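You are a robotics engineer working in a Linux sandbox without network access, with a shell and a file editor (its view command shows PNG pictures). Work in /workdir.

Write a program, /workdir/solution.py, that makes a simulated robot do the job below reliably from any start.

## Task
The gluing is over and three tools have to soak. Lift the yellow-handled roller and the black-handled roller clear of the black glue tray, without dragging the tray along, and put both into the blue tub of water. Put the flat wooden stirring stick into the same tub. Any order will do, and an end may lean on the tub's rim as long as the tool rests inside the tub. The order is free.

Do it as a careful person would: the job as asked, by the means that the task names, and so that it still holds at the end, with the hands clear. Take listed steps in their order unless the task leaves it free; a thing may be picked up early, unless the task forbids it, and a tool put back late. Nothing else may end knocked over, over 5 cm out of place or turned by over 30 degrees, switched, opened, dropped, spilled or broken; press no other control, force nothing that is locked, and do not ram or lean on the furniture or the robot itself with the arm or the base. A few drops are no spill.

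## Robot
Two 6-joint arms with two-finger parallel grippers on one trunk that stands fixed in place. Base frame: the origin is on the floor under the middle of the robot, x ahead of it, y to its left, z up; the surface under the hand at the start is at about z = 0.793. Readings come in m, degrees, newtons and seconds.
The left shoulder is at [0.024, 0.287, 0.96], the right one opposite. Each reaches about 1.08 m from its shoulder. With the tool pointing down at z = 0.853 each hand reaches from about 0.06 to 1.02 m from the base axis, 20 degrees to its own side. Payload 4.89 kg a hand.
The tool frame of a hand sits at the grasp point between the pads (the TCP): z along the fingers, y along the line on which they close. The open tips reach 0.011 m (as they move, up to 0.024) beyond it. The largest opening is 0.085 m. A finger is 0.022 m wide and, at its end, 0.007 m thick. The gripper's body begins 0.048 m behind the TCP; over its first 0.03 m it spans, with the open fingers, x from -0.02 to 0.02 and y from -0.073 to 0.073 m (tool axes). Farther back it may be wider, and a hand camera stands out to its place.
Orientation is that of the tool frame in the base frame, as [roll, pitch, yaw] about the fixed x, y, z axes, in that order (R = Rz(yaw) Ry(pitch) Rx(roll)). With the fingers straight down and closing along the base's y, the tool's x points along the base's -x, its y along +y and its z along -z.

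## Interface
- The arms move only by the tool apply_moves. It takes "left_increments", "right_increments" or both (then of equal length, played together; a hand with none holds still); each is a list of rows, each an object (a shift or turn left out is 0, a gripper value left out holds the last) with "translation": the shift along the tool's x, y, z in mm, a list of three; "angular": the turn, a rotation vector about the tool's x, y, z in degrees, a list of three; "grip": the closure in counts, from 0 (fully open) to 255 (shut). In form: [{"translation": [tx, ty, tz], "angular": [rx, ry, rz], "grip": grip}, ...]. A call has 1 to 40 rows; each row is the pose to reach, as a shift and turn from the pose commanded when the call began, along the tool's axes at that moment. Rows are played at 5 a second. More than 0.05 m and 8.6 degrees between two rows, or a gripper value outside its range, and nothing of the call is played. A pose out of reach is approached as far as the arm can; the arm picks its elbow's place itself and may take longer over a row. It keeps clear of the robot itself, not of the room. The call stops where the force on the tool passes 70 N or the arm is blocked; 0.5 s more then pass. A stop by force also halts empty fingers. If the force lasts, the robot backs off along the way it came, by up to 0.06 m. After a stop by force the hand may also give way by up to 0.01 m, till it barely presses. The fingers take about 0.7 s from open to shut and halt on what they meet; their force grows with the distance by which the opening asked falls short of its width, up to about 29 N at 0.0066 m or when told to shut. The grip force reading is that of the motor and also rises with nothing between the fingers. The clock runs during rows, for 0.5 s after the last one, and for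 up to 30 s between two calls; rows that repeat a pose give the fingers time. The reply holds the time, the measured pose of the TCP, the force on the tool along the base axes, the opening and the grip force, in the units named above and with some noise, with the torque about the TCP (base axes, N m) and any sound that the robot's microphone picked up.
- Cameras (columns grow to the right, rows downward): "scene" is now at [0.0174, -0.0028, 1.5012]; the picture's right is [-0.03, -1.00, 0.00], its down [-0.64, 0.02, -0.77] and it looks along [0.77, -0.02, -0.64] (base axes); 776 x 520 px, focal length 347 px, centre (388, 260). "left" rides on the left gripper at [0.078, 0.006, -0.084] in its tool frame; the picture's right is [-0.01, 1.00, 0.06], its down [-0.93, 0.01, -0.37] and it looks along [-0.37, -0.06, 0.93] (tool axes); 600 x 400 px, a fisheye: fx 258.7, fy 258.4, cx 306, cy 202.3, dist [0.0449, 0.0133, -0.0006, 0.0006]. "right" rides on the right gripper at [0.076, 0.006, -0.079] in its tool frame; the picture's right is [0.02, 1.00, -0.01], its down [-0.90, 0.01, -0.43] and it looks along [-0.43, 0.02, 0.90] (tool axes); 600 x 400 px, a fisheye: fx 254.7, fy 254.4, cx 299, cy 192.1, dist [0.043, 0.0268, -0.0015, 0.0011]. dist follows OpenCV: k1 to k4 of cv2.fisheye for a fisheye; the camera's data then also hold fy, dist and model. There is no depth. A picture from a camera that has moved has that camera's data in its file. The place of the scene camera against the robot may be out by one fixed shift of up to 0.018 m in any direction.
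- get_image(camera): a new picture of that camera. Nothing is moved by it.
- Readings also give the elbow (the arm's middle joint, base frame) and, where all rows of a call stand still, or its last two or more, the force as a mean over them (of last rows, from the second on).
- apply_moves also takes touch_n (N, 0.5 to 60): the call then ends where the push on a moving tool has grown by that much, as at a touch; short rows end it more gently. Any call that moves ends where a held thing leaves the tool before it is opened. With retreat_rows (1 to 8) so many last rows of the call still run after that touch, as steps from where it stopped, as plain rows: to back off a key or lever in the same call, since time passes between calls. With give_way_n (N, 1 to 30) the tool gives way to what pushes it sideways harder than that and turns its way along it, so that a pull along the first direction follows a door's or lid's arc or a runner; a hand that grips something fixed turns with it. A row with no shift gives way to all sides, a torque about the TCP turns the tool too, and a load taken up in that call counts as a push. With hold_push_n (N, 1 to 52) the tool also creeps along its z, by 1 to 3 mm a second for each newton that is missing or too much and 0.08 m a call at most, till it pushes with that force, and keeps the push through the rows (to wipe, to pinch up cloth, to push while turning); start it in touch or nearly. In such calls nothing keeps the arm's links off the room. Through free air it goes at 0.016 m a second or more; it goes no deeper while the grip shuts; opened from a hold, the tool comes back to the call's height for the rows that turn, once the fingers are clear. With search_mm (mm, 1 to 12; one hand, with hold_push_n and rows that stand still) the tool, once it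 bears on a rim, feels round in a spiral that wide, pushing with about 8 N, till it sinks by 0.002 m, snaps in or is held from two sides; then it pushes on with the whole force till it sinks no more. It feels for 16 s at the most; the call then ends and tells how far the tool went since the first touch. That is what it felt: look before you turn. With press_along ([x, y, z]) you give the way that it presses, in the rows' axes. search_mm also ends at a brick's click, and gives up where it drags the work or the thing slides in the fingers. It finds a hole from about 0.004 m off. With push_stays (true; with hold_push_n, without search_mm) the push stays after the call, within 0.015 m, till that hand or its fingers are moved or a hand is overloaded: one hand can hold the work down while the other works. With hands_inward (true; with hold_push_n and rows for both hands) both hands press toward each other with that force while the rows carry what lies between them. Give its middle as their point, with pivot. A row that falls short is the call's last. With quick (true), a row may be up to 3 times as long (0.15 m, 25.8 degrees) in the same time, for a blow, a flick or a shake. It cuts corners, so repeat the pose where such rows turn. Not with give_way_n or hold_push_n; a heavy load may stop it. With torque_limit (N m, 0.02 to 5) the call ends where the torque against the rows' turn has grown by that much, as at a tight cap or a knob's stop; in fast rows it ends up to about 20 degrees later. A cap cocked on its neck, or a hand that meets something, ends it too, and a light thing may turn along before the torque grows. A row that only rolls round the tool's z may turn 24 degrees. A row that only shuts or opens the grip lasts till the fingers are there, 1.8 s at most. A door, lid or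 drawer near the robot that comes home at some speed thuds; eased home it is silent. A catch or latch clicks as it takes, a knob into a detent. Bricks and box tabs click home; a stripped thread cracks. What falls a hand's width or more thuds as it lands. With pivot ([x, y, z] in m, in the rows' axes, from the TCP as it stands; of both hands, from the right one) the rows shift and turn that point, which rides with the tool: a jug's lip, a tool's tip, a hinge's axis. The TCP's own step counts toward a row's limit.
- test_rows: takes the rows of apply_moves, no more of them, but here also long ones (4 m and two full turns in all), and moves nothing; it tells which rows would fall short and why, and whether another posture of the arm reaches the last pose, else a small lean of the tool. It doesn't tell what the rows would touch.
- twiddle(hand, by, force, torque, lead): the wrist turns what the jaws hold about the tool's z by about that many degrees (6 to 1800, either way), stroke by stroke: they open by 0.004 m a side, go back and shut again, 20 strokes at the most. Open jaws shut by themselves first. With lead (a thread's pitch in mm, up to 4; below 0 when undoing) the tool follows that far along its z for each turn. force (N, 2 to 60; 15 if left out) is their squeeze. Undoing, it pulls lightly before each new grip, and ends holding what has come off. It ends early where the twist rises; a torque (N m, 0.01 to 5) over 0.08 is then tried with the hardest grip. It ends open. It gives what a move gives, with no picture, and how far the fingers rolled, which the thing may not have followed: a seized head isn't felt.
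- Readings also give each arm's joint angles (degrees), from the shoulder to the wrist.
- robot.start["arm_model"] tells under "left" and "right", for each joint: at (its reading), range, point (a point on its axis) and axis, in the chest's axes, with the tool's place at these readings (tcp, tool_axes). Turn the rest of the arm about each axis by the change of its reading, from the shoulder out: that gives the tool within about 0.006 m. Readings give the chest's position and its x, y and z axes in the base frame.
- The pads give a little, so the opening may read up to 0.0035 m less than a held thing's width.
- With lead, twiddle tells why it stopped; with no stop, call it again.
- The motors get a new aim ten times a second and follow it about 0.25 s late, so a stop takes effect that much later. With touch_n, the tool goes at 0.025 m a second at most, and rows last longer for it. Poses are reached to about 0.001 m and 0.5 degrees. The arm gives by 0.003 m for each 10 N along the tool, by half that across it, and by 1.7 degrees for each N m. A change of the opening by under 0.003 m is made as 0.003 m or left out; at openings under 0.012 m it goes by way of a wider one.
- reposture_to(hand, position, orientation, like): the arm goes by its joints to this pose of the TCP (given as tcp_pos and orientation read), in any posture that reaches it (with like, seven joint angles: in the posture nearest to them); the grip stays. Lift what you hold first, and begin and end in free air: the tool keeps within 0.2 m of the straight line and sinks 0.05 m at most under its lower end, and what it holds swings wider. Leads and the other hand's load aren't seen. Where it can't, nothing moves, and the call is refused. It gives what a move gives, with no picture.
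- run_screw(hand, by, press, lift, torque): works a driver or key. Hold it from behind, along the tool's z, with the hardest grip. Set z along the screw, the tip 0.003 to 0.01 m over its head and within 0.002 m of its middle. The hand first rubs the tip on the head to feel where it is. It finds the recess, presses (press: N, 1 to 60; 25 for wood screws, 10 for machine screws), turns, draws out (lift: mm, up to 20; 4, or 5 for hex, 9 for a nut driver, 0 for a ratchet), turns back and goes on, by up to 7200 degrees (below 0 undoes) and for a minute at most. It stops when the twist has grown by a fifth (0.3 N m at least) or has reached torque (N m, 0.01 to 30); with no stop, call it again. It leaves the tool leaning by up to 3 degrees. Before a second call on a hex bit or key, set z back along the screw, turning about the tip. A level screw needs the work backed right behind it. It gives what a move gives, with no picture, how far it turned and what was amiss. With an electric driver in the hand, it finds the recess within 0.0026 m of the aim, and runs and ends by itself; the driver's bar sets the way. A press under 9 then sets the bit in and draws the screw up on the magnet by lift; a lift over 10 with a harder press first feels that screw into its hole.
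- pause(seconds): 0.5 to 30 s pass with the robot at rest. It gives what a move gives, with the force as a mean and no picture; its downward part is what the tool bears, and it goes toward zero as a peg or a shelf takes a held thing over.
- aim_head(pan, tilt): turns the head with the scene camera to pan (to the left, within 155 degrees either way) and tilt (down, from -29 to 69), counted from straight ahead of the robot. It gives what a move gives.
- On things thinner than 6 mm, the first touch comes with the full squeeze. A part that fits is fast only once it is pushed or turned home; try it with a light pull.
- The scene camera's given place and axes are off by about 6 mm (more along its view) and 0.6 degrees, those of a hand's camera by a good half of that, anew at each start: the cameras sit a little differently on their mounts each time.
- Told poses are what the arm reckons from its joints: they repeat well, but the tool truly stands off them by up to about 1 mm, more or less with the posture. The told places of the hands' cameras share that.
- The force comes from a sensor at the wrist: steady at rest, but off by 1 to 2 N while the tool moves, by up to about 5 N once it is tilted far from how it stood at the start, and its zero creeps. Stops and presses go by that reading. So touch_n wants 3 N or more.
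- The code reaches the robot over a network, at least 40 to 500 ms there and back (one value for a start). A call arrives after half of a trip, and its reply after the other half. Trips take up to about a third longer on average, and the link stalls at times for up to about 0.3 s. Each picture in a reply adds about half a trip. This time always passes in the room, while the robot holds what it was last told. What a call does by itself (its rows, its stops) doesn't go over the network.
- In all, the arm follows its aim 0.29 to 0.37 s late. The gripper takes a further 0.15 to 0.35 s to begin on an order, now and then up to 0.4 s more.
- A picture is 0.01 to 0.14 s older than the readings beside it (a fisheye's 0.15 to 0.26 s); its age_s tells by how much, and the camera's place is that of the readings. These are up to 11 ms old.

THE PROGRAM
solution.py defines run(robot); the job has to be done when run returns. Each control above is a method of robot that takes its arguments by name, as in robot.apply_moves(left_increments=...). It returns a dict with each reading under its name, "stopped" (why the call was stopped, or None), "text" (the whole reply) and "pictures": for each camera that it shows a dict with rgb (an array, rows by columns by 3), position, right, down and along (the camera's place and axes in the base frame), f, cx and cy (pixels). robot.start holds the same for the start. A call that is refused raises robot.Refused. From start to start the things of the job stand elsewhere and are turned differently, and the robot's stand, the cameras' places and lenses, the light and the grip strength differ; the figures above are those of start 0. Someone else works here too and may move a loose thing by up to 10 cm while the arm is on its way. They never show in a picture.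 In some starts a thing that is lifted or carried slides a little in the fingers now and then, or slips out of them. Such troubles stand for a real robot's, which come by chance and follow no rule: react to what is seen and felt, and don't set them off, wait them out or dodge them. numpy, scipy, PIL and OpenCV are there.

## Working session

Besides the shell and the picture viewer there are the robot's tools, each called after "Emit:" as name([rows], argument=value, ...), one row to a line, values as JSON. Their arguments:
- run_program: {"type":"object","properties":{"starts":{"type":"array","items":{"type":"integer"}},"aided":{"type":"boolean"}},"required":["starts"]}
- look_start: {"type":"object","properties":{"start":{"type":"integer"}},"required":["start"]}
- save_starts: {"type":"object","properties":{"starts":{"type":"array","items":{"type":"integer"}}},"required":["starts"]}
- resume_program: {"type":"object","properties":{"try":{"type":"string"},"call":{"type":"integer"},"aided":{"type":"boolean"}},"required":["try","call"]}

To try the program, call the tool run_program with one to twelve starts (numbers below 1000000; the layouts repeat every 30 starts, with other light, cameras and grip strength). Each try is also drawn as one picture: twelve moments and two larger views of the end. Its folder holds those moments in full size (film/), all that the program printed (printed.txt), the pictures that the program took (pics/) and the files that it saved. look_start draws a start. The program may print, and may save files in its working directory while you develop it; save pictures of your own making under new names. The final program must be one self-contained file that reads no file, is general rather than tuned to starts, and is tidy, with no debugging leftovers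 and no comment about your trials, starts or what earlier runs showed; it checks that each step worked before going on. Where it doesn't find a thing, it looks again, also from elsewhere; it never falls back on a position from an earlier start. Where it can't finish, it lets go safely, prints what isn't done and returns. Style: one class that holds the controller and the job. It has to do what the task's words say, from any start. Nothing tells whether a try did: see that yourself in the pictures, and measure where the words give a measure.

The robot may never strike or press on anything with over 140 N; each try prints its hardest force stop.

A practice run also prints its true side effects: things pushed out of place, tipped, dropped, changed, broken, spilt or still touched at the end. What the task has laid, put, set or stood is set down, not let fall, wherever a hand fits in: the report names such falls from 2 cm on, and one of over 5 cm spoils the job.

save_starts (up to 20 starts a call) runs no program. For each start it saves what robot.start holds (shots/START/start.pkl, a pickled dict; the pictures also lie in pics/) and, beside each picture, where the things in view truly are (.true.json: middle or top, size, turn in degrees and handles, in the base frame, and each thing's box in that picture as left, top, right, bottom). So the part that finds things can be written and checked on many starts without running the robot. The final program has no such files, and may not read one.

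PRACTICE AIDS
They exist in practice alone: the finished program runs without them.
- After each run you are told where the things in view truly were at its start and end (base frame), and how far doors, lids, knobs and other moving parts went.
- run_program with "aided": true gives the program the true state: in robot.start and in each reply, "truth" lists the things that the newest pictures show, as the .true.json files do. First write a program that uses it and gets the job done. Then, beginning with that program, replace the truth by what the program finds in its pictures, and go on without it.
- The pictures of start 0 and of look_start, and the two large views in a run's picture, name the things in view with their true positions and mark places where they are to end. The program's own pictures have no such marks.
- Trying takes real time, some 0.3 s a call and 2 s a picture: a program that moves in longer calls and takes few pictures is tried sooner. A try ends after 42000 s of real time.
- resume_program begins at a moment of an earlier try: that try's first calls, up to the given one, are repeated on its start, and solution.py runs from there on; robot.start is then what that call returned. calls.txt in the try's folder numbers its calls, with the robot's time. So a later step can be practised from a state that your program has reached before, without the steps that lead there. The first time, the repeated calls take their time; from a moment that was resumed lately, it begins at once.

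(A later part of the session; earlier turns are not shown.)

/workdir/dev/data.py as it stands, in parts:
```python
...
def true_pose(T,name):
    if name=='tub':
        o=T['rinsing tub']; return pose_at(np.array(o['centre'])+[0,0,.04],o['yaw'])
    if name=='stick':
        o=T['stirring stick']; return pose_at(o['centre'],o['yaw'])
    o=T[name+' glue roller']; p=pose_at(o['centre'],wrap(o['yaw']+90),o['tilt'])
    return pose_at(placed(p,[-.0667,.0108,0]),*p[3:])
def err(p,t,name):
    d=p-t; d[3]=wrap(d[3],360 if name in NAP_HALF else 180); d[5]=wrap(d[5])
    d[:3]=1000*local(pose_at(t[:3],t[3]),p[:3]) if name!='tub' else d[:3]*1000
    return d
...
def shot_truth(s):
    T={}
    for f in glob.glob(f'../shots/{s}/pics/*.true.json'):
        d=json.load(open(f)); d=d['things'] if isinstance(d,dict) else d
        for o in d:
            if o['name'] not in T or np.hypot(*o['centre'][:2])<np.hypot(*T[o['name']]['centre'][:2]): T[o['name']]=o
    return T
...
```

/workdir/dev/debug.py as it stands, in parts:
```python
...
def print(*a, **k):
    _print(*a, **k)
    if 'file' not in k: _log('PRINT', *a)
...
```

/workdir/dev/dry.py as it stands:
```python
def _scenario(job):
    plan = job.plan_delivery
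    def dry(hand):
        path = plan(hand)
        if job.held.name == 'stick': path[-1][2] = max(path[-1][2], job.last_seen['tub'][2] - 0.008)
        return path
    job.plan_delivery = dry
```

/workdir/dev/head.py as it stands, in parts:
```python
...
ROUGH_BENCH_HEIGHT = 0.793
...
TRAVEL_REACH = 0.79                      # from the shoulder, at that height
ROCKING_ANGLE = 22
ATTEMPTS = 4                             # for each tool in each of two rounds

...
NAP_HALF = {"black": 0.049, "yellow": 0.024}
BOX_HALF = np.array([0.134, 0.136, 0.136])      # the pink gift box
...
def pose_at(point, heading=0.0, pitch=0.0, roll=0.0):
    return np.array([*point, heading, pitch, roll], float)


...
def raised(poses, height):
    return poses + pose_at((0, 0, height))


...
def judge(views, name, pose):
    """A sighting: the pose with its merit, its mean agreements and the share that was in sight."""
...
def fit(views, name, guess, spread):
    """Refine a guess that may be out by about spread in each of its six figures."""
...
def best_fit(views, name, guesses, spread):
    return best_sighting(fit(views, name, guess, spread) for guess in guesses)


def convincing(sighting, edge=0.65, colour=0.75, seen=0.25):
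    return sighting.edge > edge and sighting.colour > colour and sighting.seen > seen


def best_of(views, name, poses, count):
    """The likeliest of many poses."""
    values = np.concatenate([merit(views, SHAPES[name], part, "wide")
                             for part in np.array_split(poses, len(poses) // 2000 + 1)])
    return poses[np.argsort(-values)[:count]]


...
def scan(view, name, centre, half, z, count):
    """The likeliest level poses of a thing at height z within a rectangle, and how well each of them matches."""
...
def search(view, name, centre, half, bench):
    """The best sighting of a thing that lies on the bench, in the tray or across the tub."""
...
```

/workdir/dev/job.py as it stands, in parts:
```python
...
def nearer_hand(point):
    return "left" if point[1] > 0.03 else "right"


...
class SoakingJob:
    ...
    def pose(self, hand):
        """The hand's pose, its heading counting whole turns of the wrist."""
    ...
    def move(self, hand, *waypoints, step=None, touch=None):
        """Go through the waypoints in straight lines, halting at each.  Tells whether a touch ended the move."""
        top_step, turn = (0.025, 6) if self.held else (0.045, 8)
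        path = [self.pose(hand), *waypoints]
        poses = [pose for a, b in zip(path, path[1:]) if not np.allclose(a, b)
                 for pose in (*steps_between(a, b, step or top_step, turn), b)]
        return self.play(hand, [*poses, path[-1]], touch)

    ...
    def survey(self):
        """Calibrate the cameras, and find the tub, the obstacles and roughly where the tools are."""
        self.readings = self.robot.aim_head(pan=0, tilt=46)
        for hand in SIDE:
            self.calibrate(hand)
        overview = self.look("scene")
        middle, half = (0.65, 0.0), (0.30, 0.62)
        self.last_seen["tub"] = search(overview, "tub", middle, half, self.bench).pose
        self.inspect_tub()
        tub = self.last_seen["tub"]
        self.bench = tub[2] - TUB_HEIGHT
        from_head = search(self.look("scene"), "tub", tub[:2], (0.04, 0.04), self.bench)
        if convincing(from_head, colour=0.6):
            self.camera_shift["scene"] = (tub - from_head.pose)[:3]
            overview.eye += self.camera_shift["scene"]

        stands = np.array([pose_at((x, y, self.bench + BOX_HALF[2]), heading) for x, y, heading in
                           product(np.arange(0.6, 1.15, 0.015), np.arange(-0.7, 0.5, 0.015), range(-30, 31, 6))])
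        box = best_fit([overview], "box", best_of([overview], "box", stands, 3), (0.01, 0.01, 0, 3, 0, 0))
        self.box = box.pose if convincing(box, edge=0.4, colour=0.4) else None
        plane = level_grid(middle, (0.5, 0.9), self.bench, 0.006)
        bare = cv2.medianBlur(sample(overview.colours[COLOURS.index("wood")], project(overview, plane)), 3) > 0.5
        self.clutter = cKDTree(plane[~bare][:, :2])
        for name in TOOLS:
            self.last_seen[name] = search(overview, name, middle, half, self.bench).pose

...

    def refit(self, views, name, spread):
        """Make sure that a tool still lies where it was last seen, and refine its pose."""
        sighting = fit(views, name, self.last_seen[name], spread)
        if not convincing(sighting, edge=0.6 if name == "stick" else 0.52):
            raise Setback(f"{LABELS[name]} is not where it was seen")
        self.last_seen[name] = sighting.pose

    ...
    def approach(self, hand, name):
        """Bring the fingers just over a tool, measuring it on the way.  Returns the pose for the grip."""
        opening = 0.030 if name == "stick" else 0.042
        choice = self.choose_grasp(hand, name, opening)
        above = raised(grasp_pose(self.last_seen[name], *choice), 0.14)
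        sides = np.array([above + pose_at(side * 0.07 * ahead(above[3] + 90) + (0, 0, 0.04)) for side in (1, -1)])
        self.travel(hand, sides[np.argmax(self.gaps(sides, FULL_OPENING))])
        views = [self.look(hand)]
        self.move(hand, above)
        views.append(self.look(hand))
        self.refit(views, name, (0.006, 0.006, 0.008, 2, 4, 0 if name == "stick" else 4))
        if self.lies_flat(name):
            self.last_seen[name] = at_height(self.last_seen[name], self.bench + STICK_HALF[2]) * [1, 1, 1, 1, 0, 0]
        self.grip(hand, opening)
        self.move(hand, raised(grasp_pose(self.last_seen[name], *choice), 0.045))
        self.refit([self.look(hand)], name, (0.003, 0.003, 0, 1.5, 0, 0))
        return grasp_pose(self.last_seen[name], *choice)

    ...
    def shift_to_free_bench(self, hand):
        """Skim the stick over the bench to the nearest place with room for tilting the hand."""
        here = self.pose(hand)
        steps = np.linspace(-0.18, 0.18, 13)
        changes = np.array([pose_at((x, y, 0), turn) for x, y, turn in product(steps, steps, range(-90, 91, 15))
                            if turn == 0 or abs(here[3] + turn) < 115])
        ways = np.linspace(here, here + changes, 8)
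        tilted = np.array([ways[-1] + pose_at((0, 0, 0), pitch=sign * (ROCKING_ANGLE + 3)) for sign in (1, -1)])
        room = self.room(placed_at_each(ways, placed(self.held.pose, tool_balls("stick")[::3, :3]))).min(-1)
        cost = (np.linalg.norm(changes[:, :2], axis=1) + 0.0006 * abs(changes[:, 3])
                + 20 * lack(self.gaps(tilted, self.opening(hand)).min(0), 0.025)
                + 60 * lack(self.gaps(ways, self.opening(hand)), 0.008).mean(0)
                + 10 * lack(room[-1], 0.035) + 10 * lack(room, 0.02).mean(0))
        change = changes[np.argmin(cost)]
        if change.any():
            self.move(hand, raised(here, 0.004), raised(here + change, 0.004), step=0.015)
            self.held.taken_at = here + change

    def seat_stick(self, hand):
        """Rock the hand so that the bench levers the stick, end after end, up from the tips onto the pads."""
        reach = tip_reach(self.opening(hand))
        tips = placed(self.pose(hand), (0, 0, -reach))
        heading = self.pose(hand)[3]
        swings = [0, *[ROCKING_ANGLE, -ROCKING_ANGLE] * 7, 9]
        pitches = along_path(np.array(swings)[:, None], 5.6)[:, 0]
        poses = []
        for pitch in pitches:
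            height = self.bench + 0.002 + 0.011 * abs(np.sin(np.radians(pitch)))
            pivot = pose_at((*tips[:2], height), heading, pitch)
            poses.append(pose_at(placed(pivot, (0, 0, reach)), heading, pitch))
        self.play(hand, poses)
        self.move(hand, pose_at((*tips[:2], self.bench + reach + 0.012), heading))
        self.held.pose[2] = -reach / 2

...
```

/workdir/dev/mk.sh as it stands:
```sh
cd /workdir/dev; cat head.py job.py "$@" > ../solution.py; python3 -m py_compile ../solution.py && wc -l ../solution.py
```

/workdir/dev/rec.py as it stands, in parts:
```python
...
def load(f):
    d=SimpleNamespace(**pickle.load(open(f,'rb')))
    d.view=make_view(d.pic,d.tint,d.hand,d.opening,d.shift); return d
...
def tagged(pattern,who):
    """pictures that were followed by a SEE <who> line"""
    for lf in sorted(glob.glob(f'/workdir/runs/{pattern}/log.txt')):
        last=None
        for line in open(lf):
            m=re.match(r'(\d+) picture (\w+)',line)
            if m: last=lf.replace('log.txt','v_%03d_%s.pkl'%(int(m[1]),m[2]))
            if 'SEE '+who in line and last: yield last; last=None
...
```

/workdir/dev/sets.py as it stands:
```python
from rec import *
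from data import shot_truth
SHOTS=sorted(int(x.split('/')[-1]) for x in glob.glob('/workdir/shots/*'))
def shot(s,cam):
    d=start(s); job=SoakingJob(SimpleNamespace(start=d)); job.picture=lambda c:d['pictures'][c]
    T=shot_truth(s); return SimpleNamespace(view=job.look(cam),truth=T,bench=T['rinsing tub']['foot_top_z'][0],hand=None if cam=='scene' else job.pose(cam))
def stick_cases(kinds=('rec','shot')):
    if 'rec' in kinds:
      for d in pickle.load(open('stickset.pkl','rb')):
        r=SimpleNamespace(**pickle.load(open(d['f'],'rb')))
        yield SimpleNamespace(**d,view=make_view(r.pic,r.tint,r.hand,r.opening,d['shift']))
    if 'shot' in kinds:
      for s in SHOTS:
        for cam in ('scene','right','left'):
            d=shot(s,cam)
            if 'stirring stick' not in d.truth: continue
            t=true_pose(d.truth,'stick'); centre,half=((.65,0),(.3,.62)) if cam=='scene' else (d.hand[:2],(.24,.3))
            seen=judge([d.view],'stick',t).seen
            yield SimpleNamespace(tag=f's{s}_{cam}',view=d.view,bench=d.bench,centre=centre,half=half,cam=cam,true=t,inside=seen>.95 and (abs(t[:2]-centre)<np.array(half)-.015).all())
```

```bash
cd /workdir/dev && cat > t37.py <<'E'
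from sets import *
from multiprocessing import Pool
def one(s):
    R=[]; d=shot(s,'scene'); T=d.truth; v=d.view
    def note(name,cam,a,t):
        e=err(a.pose,t,name); R.append((f's{s}',name,cam,np.hypot(*e[:2])<50 and abs(e[3])<10,a.edge,a.colour,a.seen,e,judge([v],name,t).seen))
    tub=search(v,'tub',(.65,0),(.3,.62),ROUGH_BENCH_HEIGHT); t=true_pose(T,'tub'); note('tub','scene',tub,t)
    if R[-1][3]: v.eye+=(t-tub.pose)[:3]
    o=T['plain gift box']
    stands = np.array([pose_at((x, y, d.bench + BOX_HALF[2]), heading) for x, y, heading in product(np.arange(0.6, 1.15, 0.015), np.arange(-0.7, 0.5, 0.015), range(-30, 31, 6))])
    note('box','scene',best_fit([v], "box", best_of([v], "box", stands, 3), (0.01, 0.01, 0, 3, 0, 0)),pose_at(o['centre'],o['yaw']+90))
    for n in NAP_HALF:
        if n+' glue roller' in T: note(n,'scene',search(v,n,(.65,0),(.3,.62),d.bench),true_pose(T,n))
    v=shot(s,'left').view
    for n in NAP_HALF:
        if n+' glue roller' in T: t=true_pose(T,n); note(n,'left',search(v,n,t[:2],(.15,.2),d.bench),t)
    t=true_pose(T,'tub'); cam=nearer_hand(t); v=shot(s,cam).view; note('tub','hand',search(v,'tub',t[:2],(.13,.13),ROUGH_BENCH_HEIGHT),t)
    return R
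with Pool(2) as p: R=sum(p.map(one,SHOTS),[])
pickle.dump(R,open('t37.pkl','wb'))
f=lambda r:'%s e%.2f c%.2f s%.2f/%.2f %s'%(r[0],*r[4:7],r[8],r[7][:4].round())
for k in sorted({r[1:3] for r in R}):
    S=[r for r in R if r[1:3]==k]; G=[r for r in S if r[3]]; print(k,len(G),'of',len(S),'edge',np.percentile([100*r[4] for r in G],[0,3,10,50]),'colour',np.percentile([100*r[5] for r in G],[0,3,10,50]))
    print('  missed',*[f(r) for r in S if not r[3] and r[8]>.6][:8],sep='\n   ')
    print('  low colour',*[f(r) for r in sorted(G,key=lambda r:r[5])[:3]],sep='\n   ')
E
export OMP_NUM_THREADS=1; time python3 t37.py
```

```text
multiprocessing.pool.RemoteTraceback: 
"""
Traceback (most recent call last):
  File "/workdir/dev/t37.py", line 9, in one
    o=T['plain gift box']
      ~^^^^^^^^^^^^^^^^^^
KeyError: 'plain gift box'
"""

The above exception was the direct cause of the following exception:

Traceback (most recent call last):
  File "/workdir/dev/t37.py", line 19, in <module>
    with Pool(2) as p: R=sum(p.map(one,SHOTS),[])
                             ~~~~~^^^^^^^^^^^
KeyError: 'plain gift box'

real	0m44.312s
user	1m7.803s
sys	0m1.127s
```

```bash
cd /workdir/dev && sed -i "s/o=T\['plain gift box'\]/o=T.get('plain gift box')/; s/^    note('box'/    if o: note('box'/" t37.py && export OMP_NUM_THREADS=1; time python3 t37.py
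```

```text
('black', 'left') 71 of 80 edge [53.1 54.1 57.9 65.2] colour [ 98.3  99.2  99.9 100. ]
  missed
   s4 e0.52 c0.95 s1.00/0.76 [ 63. -71. -32.  -1.]
   s8 e0.65 c1.00 s0.91/1.00 [-23.  -1.   1. -90.]
   s11 e0.57 c1.00 s1.00/1.00 [ 66.   3. -43.   0.]
   s17 e0.61 c1.00 s1.00/1.00 [146.  -1.   6. -83.]
   s98 e0.61 c0.96 s1.00/1.00 [152.   3.  -3. -86.]
   s100 e0.66 c1.00 s1.00/1.00 [155.  -3.  -1. -83.]
   s104 e0.59 c0.98 s0.94/1.00 [150.   0.  -2. -83.]
   s126 e0.62 c1.00 s1.00/1.00 [156.  -6.  -3. -87.]
  low colour
   s101 e0.57 c0.98 s1.00/1.00 [-7.  1. -1.  1.]
   s15 e0.65 c0.99 s1.00/1.00 [ 3.  1. -4.  1.]
   s130 e0.64 c0.99 s1.00/1.00 [ 32.   5. -42.  -1.]
('black', 'scene') 3 of 80 edge [54.7 54.9 55.3 57.7] colour [ 99.5  99.5  99.6 100. ]
  missed
   s0 e0.54 c1.00 s0.89/0.94 [ 62.  24. -42.  -0.]
   s1 e0.65 c1.00 s1.00/1.00 [ 59.  24. -44.   1.]
   s3 e0.67 c1.00 s1.00/1.00 [ 64.  27. -48.  -2.]
   s4 e0.57 c1.00 s1.00/1.00 [ 73.  27. -47.  -1.]
   s5 e0.63 c1.00 s1.00/1.00 [ 51.  38. -44.  -3.]
   s6 e0.60 c1.00 s1.00/1.00 [ 49.  24. -43.   1.]
   s7 e0.71 c1.00 s1.00/1.00 [ 58.  30. -50.  -1.]
   s8 e0.63 c1.00 s1.00/1.00 [ 57.  29. -47.  -2.]
  low colour
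   s100 e0.55 c0.99 s1.00/1.00 [ 9. 16.  2. -3.]
   s2 e0.58 c1.00 s1.00/1.00 [ 37.  19. -34.  -1.]
   s18 e0.68 c1.00 s1.00/1.00 [ 46.  18. -41.   1.]
('box', 'scene') 38 of 38 edge [75.4 77.7 79.2 82.5] colour [27.4 56.1 75.2 94. ]
  missed
  low colour
   s102 e0.82 c0.27 s0.68/0.69 [ 3. -1. -0.  0.]
   s132 e0.78 c0.56 s0.67/0.67 [ 7.  0. -0.  1.]
   s75 e0.80 c0.57 s0.66/0.66 [-2. -1. -0. -1.]
('tub', 'hand') 80 of 80 edge [91.3 92.  93.3 95.3] colour [82.2 82.7 86.  89.8]
  missed
  low colour
   s78 e0.94 c0.82 s0.85/0.85 [ 0. -2. -3. -0.]
   s106 e0.92 c0.83 s0.76/0.75 [-2. -1. -1. -1.]
   s19 e0.92 c0.83 s0.85/0.85 [-2. -5.  1.  0.]
('tub', 'scene') 80 of 80 edge [83.4 86.9 87.8 91. ] colour [78.5 80.  80.8 83.1]
  missed
  low colour
   s71 e0.91 c0.78 s0.85/0.85 [ 2. 12. -8. -1.]
   s3 e0.88 c0.79 s0.85/0.85 [20. -9.  4.  0.]
   s139 e0.92 c0.80 s0.85/0.85 [-16.   4.  -3.   1.]
('yellow', 'left') 75 of 80 edge [70.5 71.  72.1 78.5] colour [ 94.5  99.9 100.  100. ]
  missed
   s1 e0.79 c1.00 s1.00/1.00 [ 56. -18. -51.  -0.]
   s11 e0.76 c1.00 s1.00/1.00 [ 57. -29. -50.   2.]
   s60 e0.73 c1.00 s1.00/1.00 [ 49.  -8. -43.  -0.]
   s99 e0.81 c1.00 s1.00/1.00 [ 48. -24. -54.   0.]
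  low colour
   s4 e0.73 c0.94 s1.00/1.00 [ 26.  -3. -21.   2.]
   s5 e0.75 c0.97 s0.81/0.79 [-10.   6. -19.   1.]
   s131 e0.75 c1.00 s1.00/1.00 [-28.  12.  32.  -2.]
('yellow', 'scene') 43 of 80 edge [66.3 67.  68.4 72.7] colour [ 92.6  93.8  98.4 100. ]
  missed
   s1 e0.73 c1.00 s1.00/1.00 [ 71.  19. -54.   0.]
   s3 e0.75 c1.00 s1.00/1.00 [ 58.  16. -44.   1.]
   s10 e0.69 c0.98 s1.00/1.00 [-54. -20.  49.  -3.]
   s11 e0.60 c1.00 s1.00/1.00 [ 50.   9. -31.   1.]
   s14 e0.70 c1.00 s1.00/1.00 [ 48.  15. -45.   1.]
   s15 e0.73 c0.99 s0.96/0.99 [-56. -16.  50.  -1.]
   s16 e0.74 c1.00 s1.00/1.00 [-60. -16.  46.  -1.]
   s17 e0.75 c1.00 s1.00/1.00 [ 55.  19. -45.   1.]
  low colour
   s71 e0.68 c0.93 s1.00/1.00 [-46. -11.  52.  -0.]
   s101 e0.69 c0.93 s1.00/1.00 [11. -4.  5. -3.]
   s105 e0.70 c0.97 s0.99/0.94 [-0.  0.  7. -2.]
real	7m55.666s
user	15m25.678s
sys	0m10.948s
```

```bash
cd /workdir/dev && cat > t38.py <<'E'
from sets import *
from multiprocessing import Pool
def one(a):
    f,name=a; d=load(f); t=true_pose(d.truth,name); v=d.view
    S=[fit([v],name,g,(0.004, 0.004, 0.008, 2, 5, 4)) for h in (0.014, 0.053, 0.090) for g in scan(v,name,d.hand[:2],(.24,.26),d.bench+h,3)[0]]
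    E=[err(s.pose,t,name) for s in S]; kind=[0 if abs(e[3])<10 and abs(e[2])<22 and np.hypot(*e[:2])<20 else 1 if abs(e[3])<10 and np.hypot(*e[:2])<60 else 2 for e in E]
    out=f.split('/')[3][:3]+'_'+f.split('/')[3][9:]+' '+name[0]
    for k in range(3):
        c=[(s.merit,s.edge,e[2]) for s,e,q in zip(S,E,kind) if q==k]
        out+=' | m%.2f e%.2f z%+3.0f'%max(c) if c else ' | -'
    return out
J=[(f,n) for n in NAP_HALF for r in ('012*','017*') for f in tagged(r,'find '+n+' ok')]
with Pool(2) as p: print(*p.map(one,J),sep='\n')
E
export OMP_NUM_THREADS=1; time python3 t38.py; python3 - <<'E'
import sys; sys.path.insert(0,'.')
from sets import *
print({tuple(shot_truth(s).get(n+' glue roller',{}).get('size',())) for s in SHOTS for n in NAP_HALF})
print({tuple(shot_truth(s).get(n,{}).get('size',())) for s in SHOTS for n in ('rinsing tub','stirring stick','plain gift box')})
for n in NAP_HALF: print(n,sorted({(round((true_pose(shot_truth(s),n)[2]-shot_truth(s)['rinsing tub']['foot_top_z'][0])*1e3),true_pose(shot_truth(s),n)[4].item()) for s in SHOTS}))
E
```

```text
012_0 b | m1.13 e0.88 z -2 | m1.04 e0.79 z-32 | m0.73 e0.48 z+33
012_12 b | m1.07 e0.82 z -5 | m0.99 e0.74 z-36 | m0.80 e0.55 z-19
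012_16 b | m1.12 e0.87 z-11 | m0.75 e0.51 z+34 | m0.73 e0.49 z-34
012_17 b | m1.03 e0.78 z -7 | m0.94 e0.69 z-30 | m0.73 e0.48 z-39
012_4 b | m1.13 e0.88 z -1 | m0.94 e0.69 z-29 | m0.66 e0.41 z -6
012_5 b | m0.97 e0.72 z -5 | m0.78 e0.53 z+45 | m0.74 e0.50 z-38
012_8 b | m1.05 e0.80 z -7 | m0.95 e0.70 z-53 | m0.66 e0.41 z +3
012_9 b | m1.07 e0.82 z-10 | m0.71 e0.46 z+29 | m0.76 e0.51 z-37
017_32 b | m1.05 e0.80 z -0 | m0.68 e0.43 z+44 | m0.65 e0.40 z +3
017_33 b | m1.07 e0.82 z -5 | m0.91 e0.66 z-54 | m0.64 e0.39 z -6
017_35 b | m0.95 e0.70 z -9 | m0.75 e0.50 z-59 | m0.76 e0.51 z-53
017_36 b | m1.08 e0.83 z -4 | m0.71 e0.46 z+49 | m0.69 e0.44 z-41
017_40 b | m0.99 e0.78 z-13 | m0.98 e0.77 z-24 | m0.70 e0.45 z-42
017_41 b | m1.11 e0.86 z -5 | m0.57 e0.32 z -7 | m0.76 e0.56 z -5
017_43 b | m1.07 e0.82 z -3 | m0.70 e0.45 z-39 | m0.70 e0.45 z +6
017_44 b | m1.05 e0.80 z -9 | - | m0.66 e0.42 z-41
017_45 b | m1.06 e0.81 z -4 | m0.63 e0.38 z-44 | m0.63 e0.38 z+42
017_48 b | m0.98 e0.77 z-15 | m0.98 e0.77 z-24 | m0.82 e0.57 z-36
017_49 b | m1.06 e0.81 z -3 | m0.97 e0.72 z-26 | m0.70 e0.47 z+39
017_65 b | m1.00 e0.75 z -2 | m0.78 e0.53 z+33 | m0.78 e0.53 z-46
012_0 y | m1.20 e0.95 z+10 | m1.05 e0.80 z-34 | m0.72 e0.49 z+31
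012_12 y | m1.22 e0.97 z -1 | - | m0.65 e0.40 z+32
012_16 y | m1.18 e0.93 z +3 | m0.91 e0.66 z-45 | m0.60 e0.41 z+39
012_17 y | m1.17 e0.92 z +2 | m1.05 e0.80 z-30 | m0.64 e0.43 z+33
012_4 y | m1.16 e0.92 z -7 | m1.05 e0.81 z-27 | m0.59 e0.36 z +5
012_5 y | m1.17 e0.95 z -9 | - | m0.89 e0.66 z-19
012_5 y | m1.15 e0.92 z -9 | - | m0.85 e0.63 z -8
012_5 y | m1.16 e0.93 z -8 | - | m0.90 e0.69 z-20
012_5 y | m1.13 e0.91 z-10 | - | m0.89 e0.67 z-21
012_5 y | m1.15 e0.93 z -8 | - | m0.88 e0.66 z-19
012_5 y | m1.16 e0.93 z -9 | - | m0.89 e0.67 z-20
012_5 y | m1.15 e0.93 z-10 | m0.82 e0.69 z+52 | m0.89 e0.69 z-19
012_5 y | m1.13 e0.91 z -7 | - | m0.89 e0.67 z-20
012_8 y | m1.18 e0.93 z +6 | m1.07 e0.82 z-46 | -
012_9 y | m1.21 e0.96 z -2 | m1.10 e0.85 z-32 | -
017_32 y | m1.15 e0.90 z +4 | m1.03 e0.78 z-43 | -
017_33 y | m1.18 e0.93 z +2 | m1.06 e0.81 z-36 | m0.63 e0.39 z+29
017_35 y | m1.20 e0.95 z -8 | - | m0.87 e0.62 z -3
017_36 y | m1.15 e0.90 z -1 | m1.05 e0.80 z-35 | -
017_40 y | m1.19 e0.94 z -1 | m1.08 e0.83 z-30 | -
017_41 y | m1.16 e0.91 z -4 | m1.06 e0.81 z-41 | -
017_43 y | m1.22 e0.97 z -0 | m1.10 e0.85 z-26 | -
017_44 y | m1.19 e0.94 z -3 | m1.08 e0.83 z-37 | -
017_45 y | m1.19 e0.94 z -1 | m1.07 e0.82 z-44 | m0.65 e0.40 z+33
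017_48 y | m1.18 e0.93 z +1 | m1.08 e0.83 z-34 | -
017_49 y | m1.18 e0.94 z -5 | m1.07 e0.83 z-36 | -
017_65 y | m1.21 e0.96 z -8 | m0.89 e0.64 z-33 | m0.91 e0.66 z-10
{(0.062, 0.247, 0.018), (0.112, 0.247, 0.018)}
{(), (0.19, 0.018, 0.004), (0.272, 0.268, 0.272), (0.2, 0.16, 0.08)}
black [(54, 2.0), (55, 2.0)]
yellow [(54, 2.0), (54, 3.0), (55, 2.0)]
real	0m41.406s
user	1m16.960s
sys	0m1.541s
```

```bash
cd /workdir/dev && cat > t39.py <<'E'
from sets import *
from multiprocessing import Pool
def one(a):
    f,name=a; d=load(f); t=true_pose(d.truth,name); v=d.view
    fs=sorted(glob.glob(f.split('v_')[0]+'v_*.pkl')); i=fs.index(f); V=[load(g).view for g in fs[i+1:i+3]]
    S=[fit([v],name,g,(0.004, 0.004, 0.005, 2, 5, 4)) for h in (0.014, 0.053, 0.090) for g in scan(v,name,d.hand[:2],(.24,.26),d.bench+h,3)[0]]
    E=[err(s.pose,t,name) for s in S]; kind=[0 if abs(e[3])<10 and abs(e[2])<22 and np.hypot(*e[:2])<20 else 1 if abs(e[3])<10 and np.hypot(*e[:2])<60 else 2 for e in E]
    out=f.split('/')[3][:3]+'_'+f.split('/')[3][9:]+' '+name[0]
    for k in range(3):
        c=[(s,e) for s,e,q in zip(S,E,kind) if q==k]
        if not c: out+=' | -'; continue
        s,e=max(c,key=lambda x:x[0].merit)
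        r=best_fit(V,name,[raised(s.pose,z) for z in (0,.02,.04,-.02,-.04)],(0.006, 0.006, 0.008, 2, 4, 4))
        out+=' | m%.2f z%+3.0f > e%.2f %s'%(s.merit,e[2],r.edge,err(r.pose,t,name)[:3].round().astype(int) if k<2 else '')
    return out
J=[(f,n) for n in NAP_HALF for r in ('012*','017*') for f in tagged(r,'find '+n+' ok') if not (n=='yellow' and '012' in f)]
with Pool(2) as p: print(*p.map(one,J),sep='\n')
E
export OMP_NUM_THREADS=1; time python3 t39.py
```

```text
012_0 b | m1.13 z -2 > e0.86 [1 0 1] | m1.03 z-31 > e0.86 [1 0 1] | m0.75 z+34 > e0.54 
012_12 b | m1.07 z -5 > e0.82 [ 2  0 -4] | m0.99 z-36 > e0.82 [ 2  0 -4] | m0.82 z-41 > e0.51 
012_16 b | m1.12 z -3 > e0.83 [-1 -2 -4] | m0.96 z-31 > e0.67 [-1 -2 -5] | m0.72 z-36 > e0.38 
012_17 b | m1.03 z -7 > e0.79 [ 1  0 -5] | m0.95 z-30 > e0.79 [ 1  0 -4] | m0.73 z-40 > e0.45 
012_4 b | m1.13 z -5 > e0.82 [ 2  1 -2] | m0.93 z-33 > e0.70 [ 2  1 -3] | m0.66 z -5 > e0.34 
012_5 b | m0.97 z -5 > e0.80 [ 1  0 -3] | m0.90 z-41 > e0.80 [ 1  0 -3] | m0.74 z-38 > e0.49 
012_8 b | m1.05 z -6 > e0.79 [ 1  0 -3] | m0.95 z-36 > e0.79 [ 1  0 -3] | m0.66 z +2 > e0.49 
012_9 b | m1.07 z -4 > e0.80 [ 1  0 -3] | m0.98 z-30 > e0.80 [ 1  0 -3] | m0.72 z-32 > e0.49 
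017_32 b | m1.05 z -6 > e0.80 [-1  0 -4] | m0.94 z-31 > e0.80 [-1  0 -3] | m0.65 z +1 > e0.47 
017_33 b | m1.07 z -5 > e0.79 [ 0  0 -2] | m0.99 z-29 > e0.79 [ 0  0 -2] | m0.64 z -6 > e0.45 
017_35 b | m0.94 z -5 > e0.74 [-1  1  1] | m0.86 z-36 > e0.74 [ 0  1 -1] | m0.76 z-41 > e0.49 
017_36 b | m1.08 z -4 > e0.84 [ 0 -1 -2] | m1.00 z-27 > e0.84 [ 0 -1 -1] | m0.80 z -7 > e0.46 
017_40 b | m0.99 z-12 > e0.80 [ 0 -1 -3] | m0.98 z-25 > e0.80 [ 0 -1 -3] | m0.70 z-42 > e0.53 
017_41 b | m1.11 z -5 > e0.83 [ 0 -2 -3] | m1.00 z-28 > e0.83 [ 0 -2 -3] | m0.76 z -5 > e0.56 
017_43 b | m1.07 z -3 > e0.81 [-1  0 -1] | m0.97 z-32 > e0.81 [-1  0 -1] | m0.69 z +2 > e0.51 
017_44 b | m1.05 z-12 > e0.85 [ 0  0 -2] | m0.94 z-26 > e0.85 [ 0  0 -2] | m0.68 z-39 > e0.42 
017_45 b | m1.06 z -5 > e0.83 [-1 -1 -1] | m0.97 z-28 > e0.83 [-1 -1 -1] | m0.63 z+38 > e0.45 
017_48 b | m0.98 z-15 > e0.83 [ 2 -1 -1] | m0.99 z-32 > e0.83 [ 2 -1 -1] | m0.83 z-37 > e0.51 
017_49 b | m1.06 z -3 > e0.85 [ 0  0 -3] | m0.97 z-25 > e0.85 [ 1  0 -4] | m0.70 z+39 > e0.53 
017_65 b | m1.00 z -4 > e0.74 [ 2  1 -3] | m0.92 z-32 > e0.74 [ 2  1 -3] | m0.77 z-46 > e0.31 
017_32 y | m1.14 z -2 > e0.86 [-1  0 -3] | m1.03 z-41 > e0.86 [-1  0 -3] | -
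017_33 y | m1.18 z +7 > e0.92 [0 0 0] | m1.06 z-32 > e0.92 [ 1  0 -1] | m0.63 z -9 > e0.42 
017_35 y | m1.20 z -9 > e0.97 [ 2  1 -4] | m0.85 z-30 > e0.82 [3 1 1] | m0.77 z+25 > e0.62 
017_36 y | m1.15 z -2 > e0.85 [ 0 -1  0] | m1.05 z-37 > e0.85 [ 0 -1 -1] | -
017_40 y | m1.19 z -2 > e0.87 [-1 -2  3] | m1.09 z-33 > e0.87 [-1 -2  3] | -
017_41 y | m1.16 z -2 > e0.86 [ 0 -2  0] | m1.06 z-39 > e0.86 [ 1 -1 -3] | -
017_43 y | m1.22 z -1 > e0.92 [-2  0  4] | m1.10 z-35 > e0.92 [-2  0  4] | -
017_44 y | m1.19 z -1 > e0.89 [0 0 1] | m1.08 z-41 > e0.88 [1 0 0] | -
017_45 y | m1.19 z -2 > e0.88 [ 0 -1  1] | m1.07 z-37 > e0.88 [ 1 -1  0] | m0.65 z+33 > e0.38 
017_48 y | m1.18 z -1 > e0.90 [1 0 3] | m1.09 z-38 > e0.89 [ 1 -1  2] | -
017_49 y | m1.18 z -1 > e0.88 [ 1  0 -3] | m1.07 z-38 > e0.88 [ 1  0 -2] | -
017_65 y | m1.21 z -6 > e0.98 [ 1  1 -3] | m0.89 z-36 > e0.87 [ 1  1 -3] | m0.78 z+36 > e0.61 
real	0m55.884s
user	1m45.705s
sys	0m1.420s
```

```bash
cd /workdir/dev && python3 - <<'E'
s=open('head.py').read()
s=s.replace("ROCKING_ANGLE = 22\n","ROCKING_ANGLE = 25\nSKIMMING_HEIGHT = 0.0075                 # of the finger tips: they pass over a stick that has slipped out\n")
s=s.replace("(0.004, 0.004, 0.008, 2, 5, 4)","(0.004, 0.004, 0.006, 2, 5, 4)")
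open('head.py','w').write(s)
s=open('job.py').read()
def rep(a,b):
    global s
    assert s.count(a)==1,a
    s=s.replace(a,b)
rep("convincing(box, edge=0.4, colour=0.4)","convincing(box, edge=0.55, colour=0.1)")
rep('''    def refit(self, views, name, spread):
        """Make sure that a tool still lies where it was last seen, and refine its pose."""
        sighting = fit(views, name, self.last_seen[name], spread)
        if not convincing(sighting, edge=0.6 if name == "stick" else 0.52):''','''    def refit(self, views, name, spread, rises=(0,)):
        """Make sure that a tool still lies where it was last seen, and refine its pose."""
        sighting = best_fit(views, name, [raised(self.last_seen[name], rise) for rise in rises], spread)
        if not convincing(sighting, edge=0.6 if name == "stick" else 0.52):''')
rep('''0 if name == "stick" else 4))
''','''0 if name == "stick" else 4),
                   rises=np.linspace(-0.04, 0.04, 5))
''')
rep("self.move(hand, raised(here, 0.004), raised(here + change, 0.004), step=0.015)","self.move(hand, raised(here, SKIMMING_HEIGHT), raised(here + change, SKIMMING_HEIGHT), step=0.015)")
rep("height = self.bench + 0.002 + 0.011","height = self.bench + SKIMMING_HEIGHT + 0.011")
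open('job.py','w').write(s)
E
sh mk.sh debug.py dry.py; export OMP_NUM_THREADS=1; time python3 t26.py '017*' | tail -30 | cut -c1-200
```

```text
1283 ../solution.py
cpu 2.934387608999998
('black', True, True, 0.87, 0.96, 0.96, 6, '017_start36/v_128_left')
('black', True, True, 0.86, 0.99, 1.0, 4, '017_start65/v_112_left')
('black', True, True, 0.87, 0.98, 0.95, 5, '017_start41/v_128_left')
('black', False, False, 0.53, 0.96, 0.55, -3, '017_start40/v_050_left')
('black', False, False, 0.52, 0.75, 0.92, 127, '017_start45/v_053_left')
('yellow', True, True, 0.83, 0.95, 1.0, 28, '017_start49/v_111_left')
('yellow', True, True, 0.87, 1.0, 0.77, 24, '017_start40/v_110_left')
('yellow', True, True, 0.89, 0.98, 1.0, 7, '017_start48/v_142_left')
('yellow', False, False, 0.66, 1.0, 0.56, 79, '017_start33/v_080_left')
('yellow', False, False, 0.6, 1.0, 0.55, 85, '017_start41/v_098_left')
('stick', True, True, 0.85, 0.93, 0.82, 0, '017_start32/v_133_right')
('stick', True, True, 0.88, 0.9, 0.97, 0, '017_start40/v_110_left')
('stick', True, True, 0.85, 0.95, 0.8, 0, '017_start44/v_128_right')
('stick', False, False, 0.73, 0.4, 1.0, 0, '017_start35/v_014_left')
('stick', False, False, 0.72, 0.4, 1.0, 0, '017_start35/v_029_left')
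wrong []
[33, 29, 37, 39, 35, 28, 36, 28, 24, 42, 21, 24, 19, 19, 19, 16, 20, 7, 28, 24]
real	2m4.579s
user	3m50.822s
sys	0m0.722s
```

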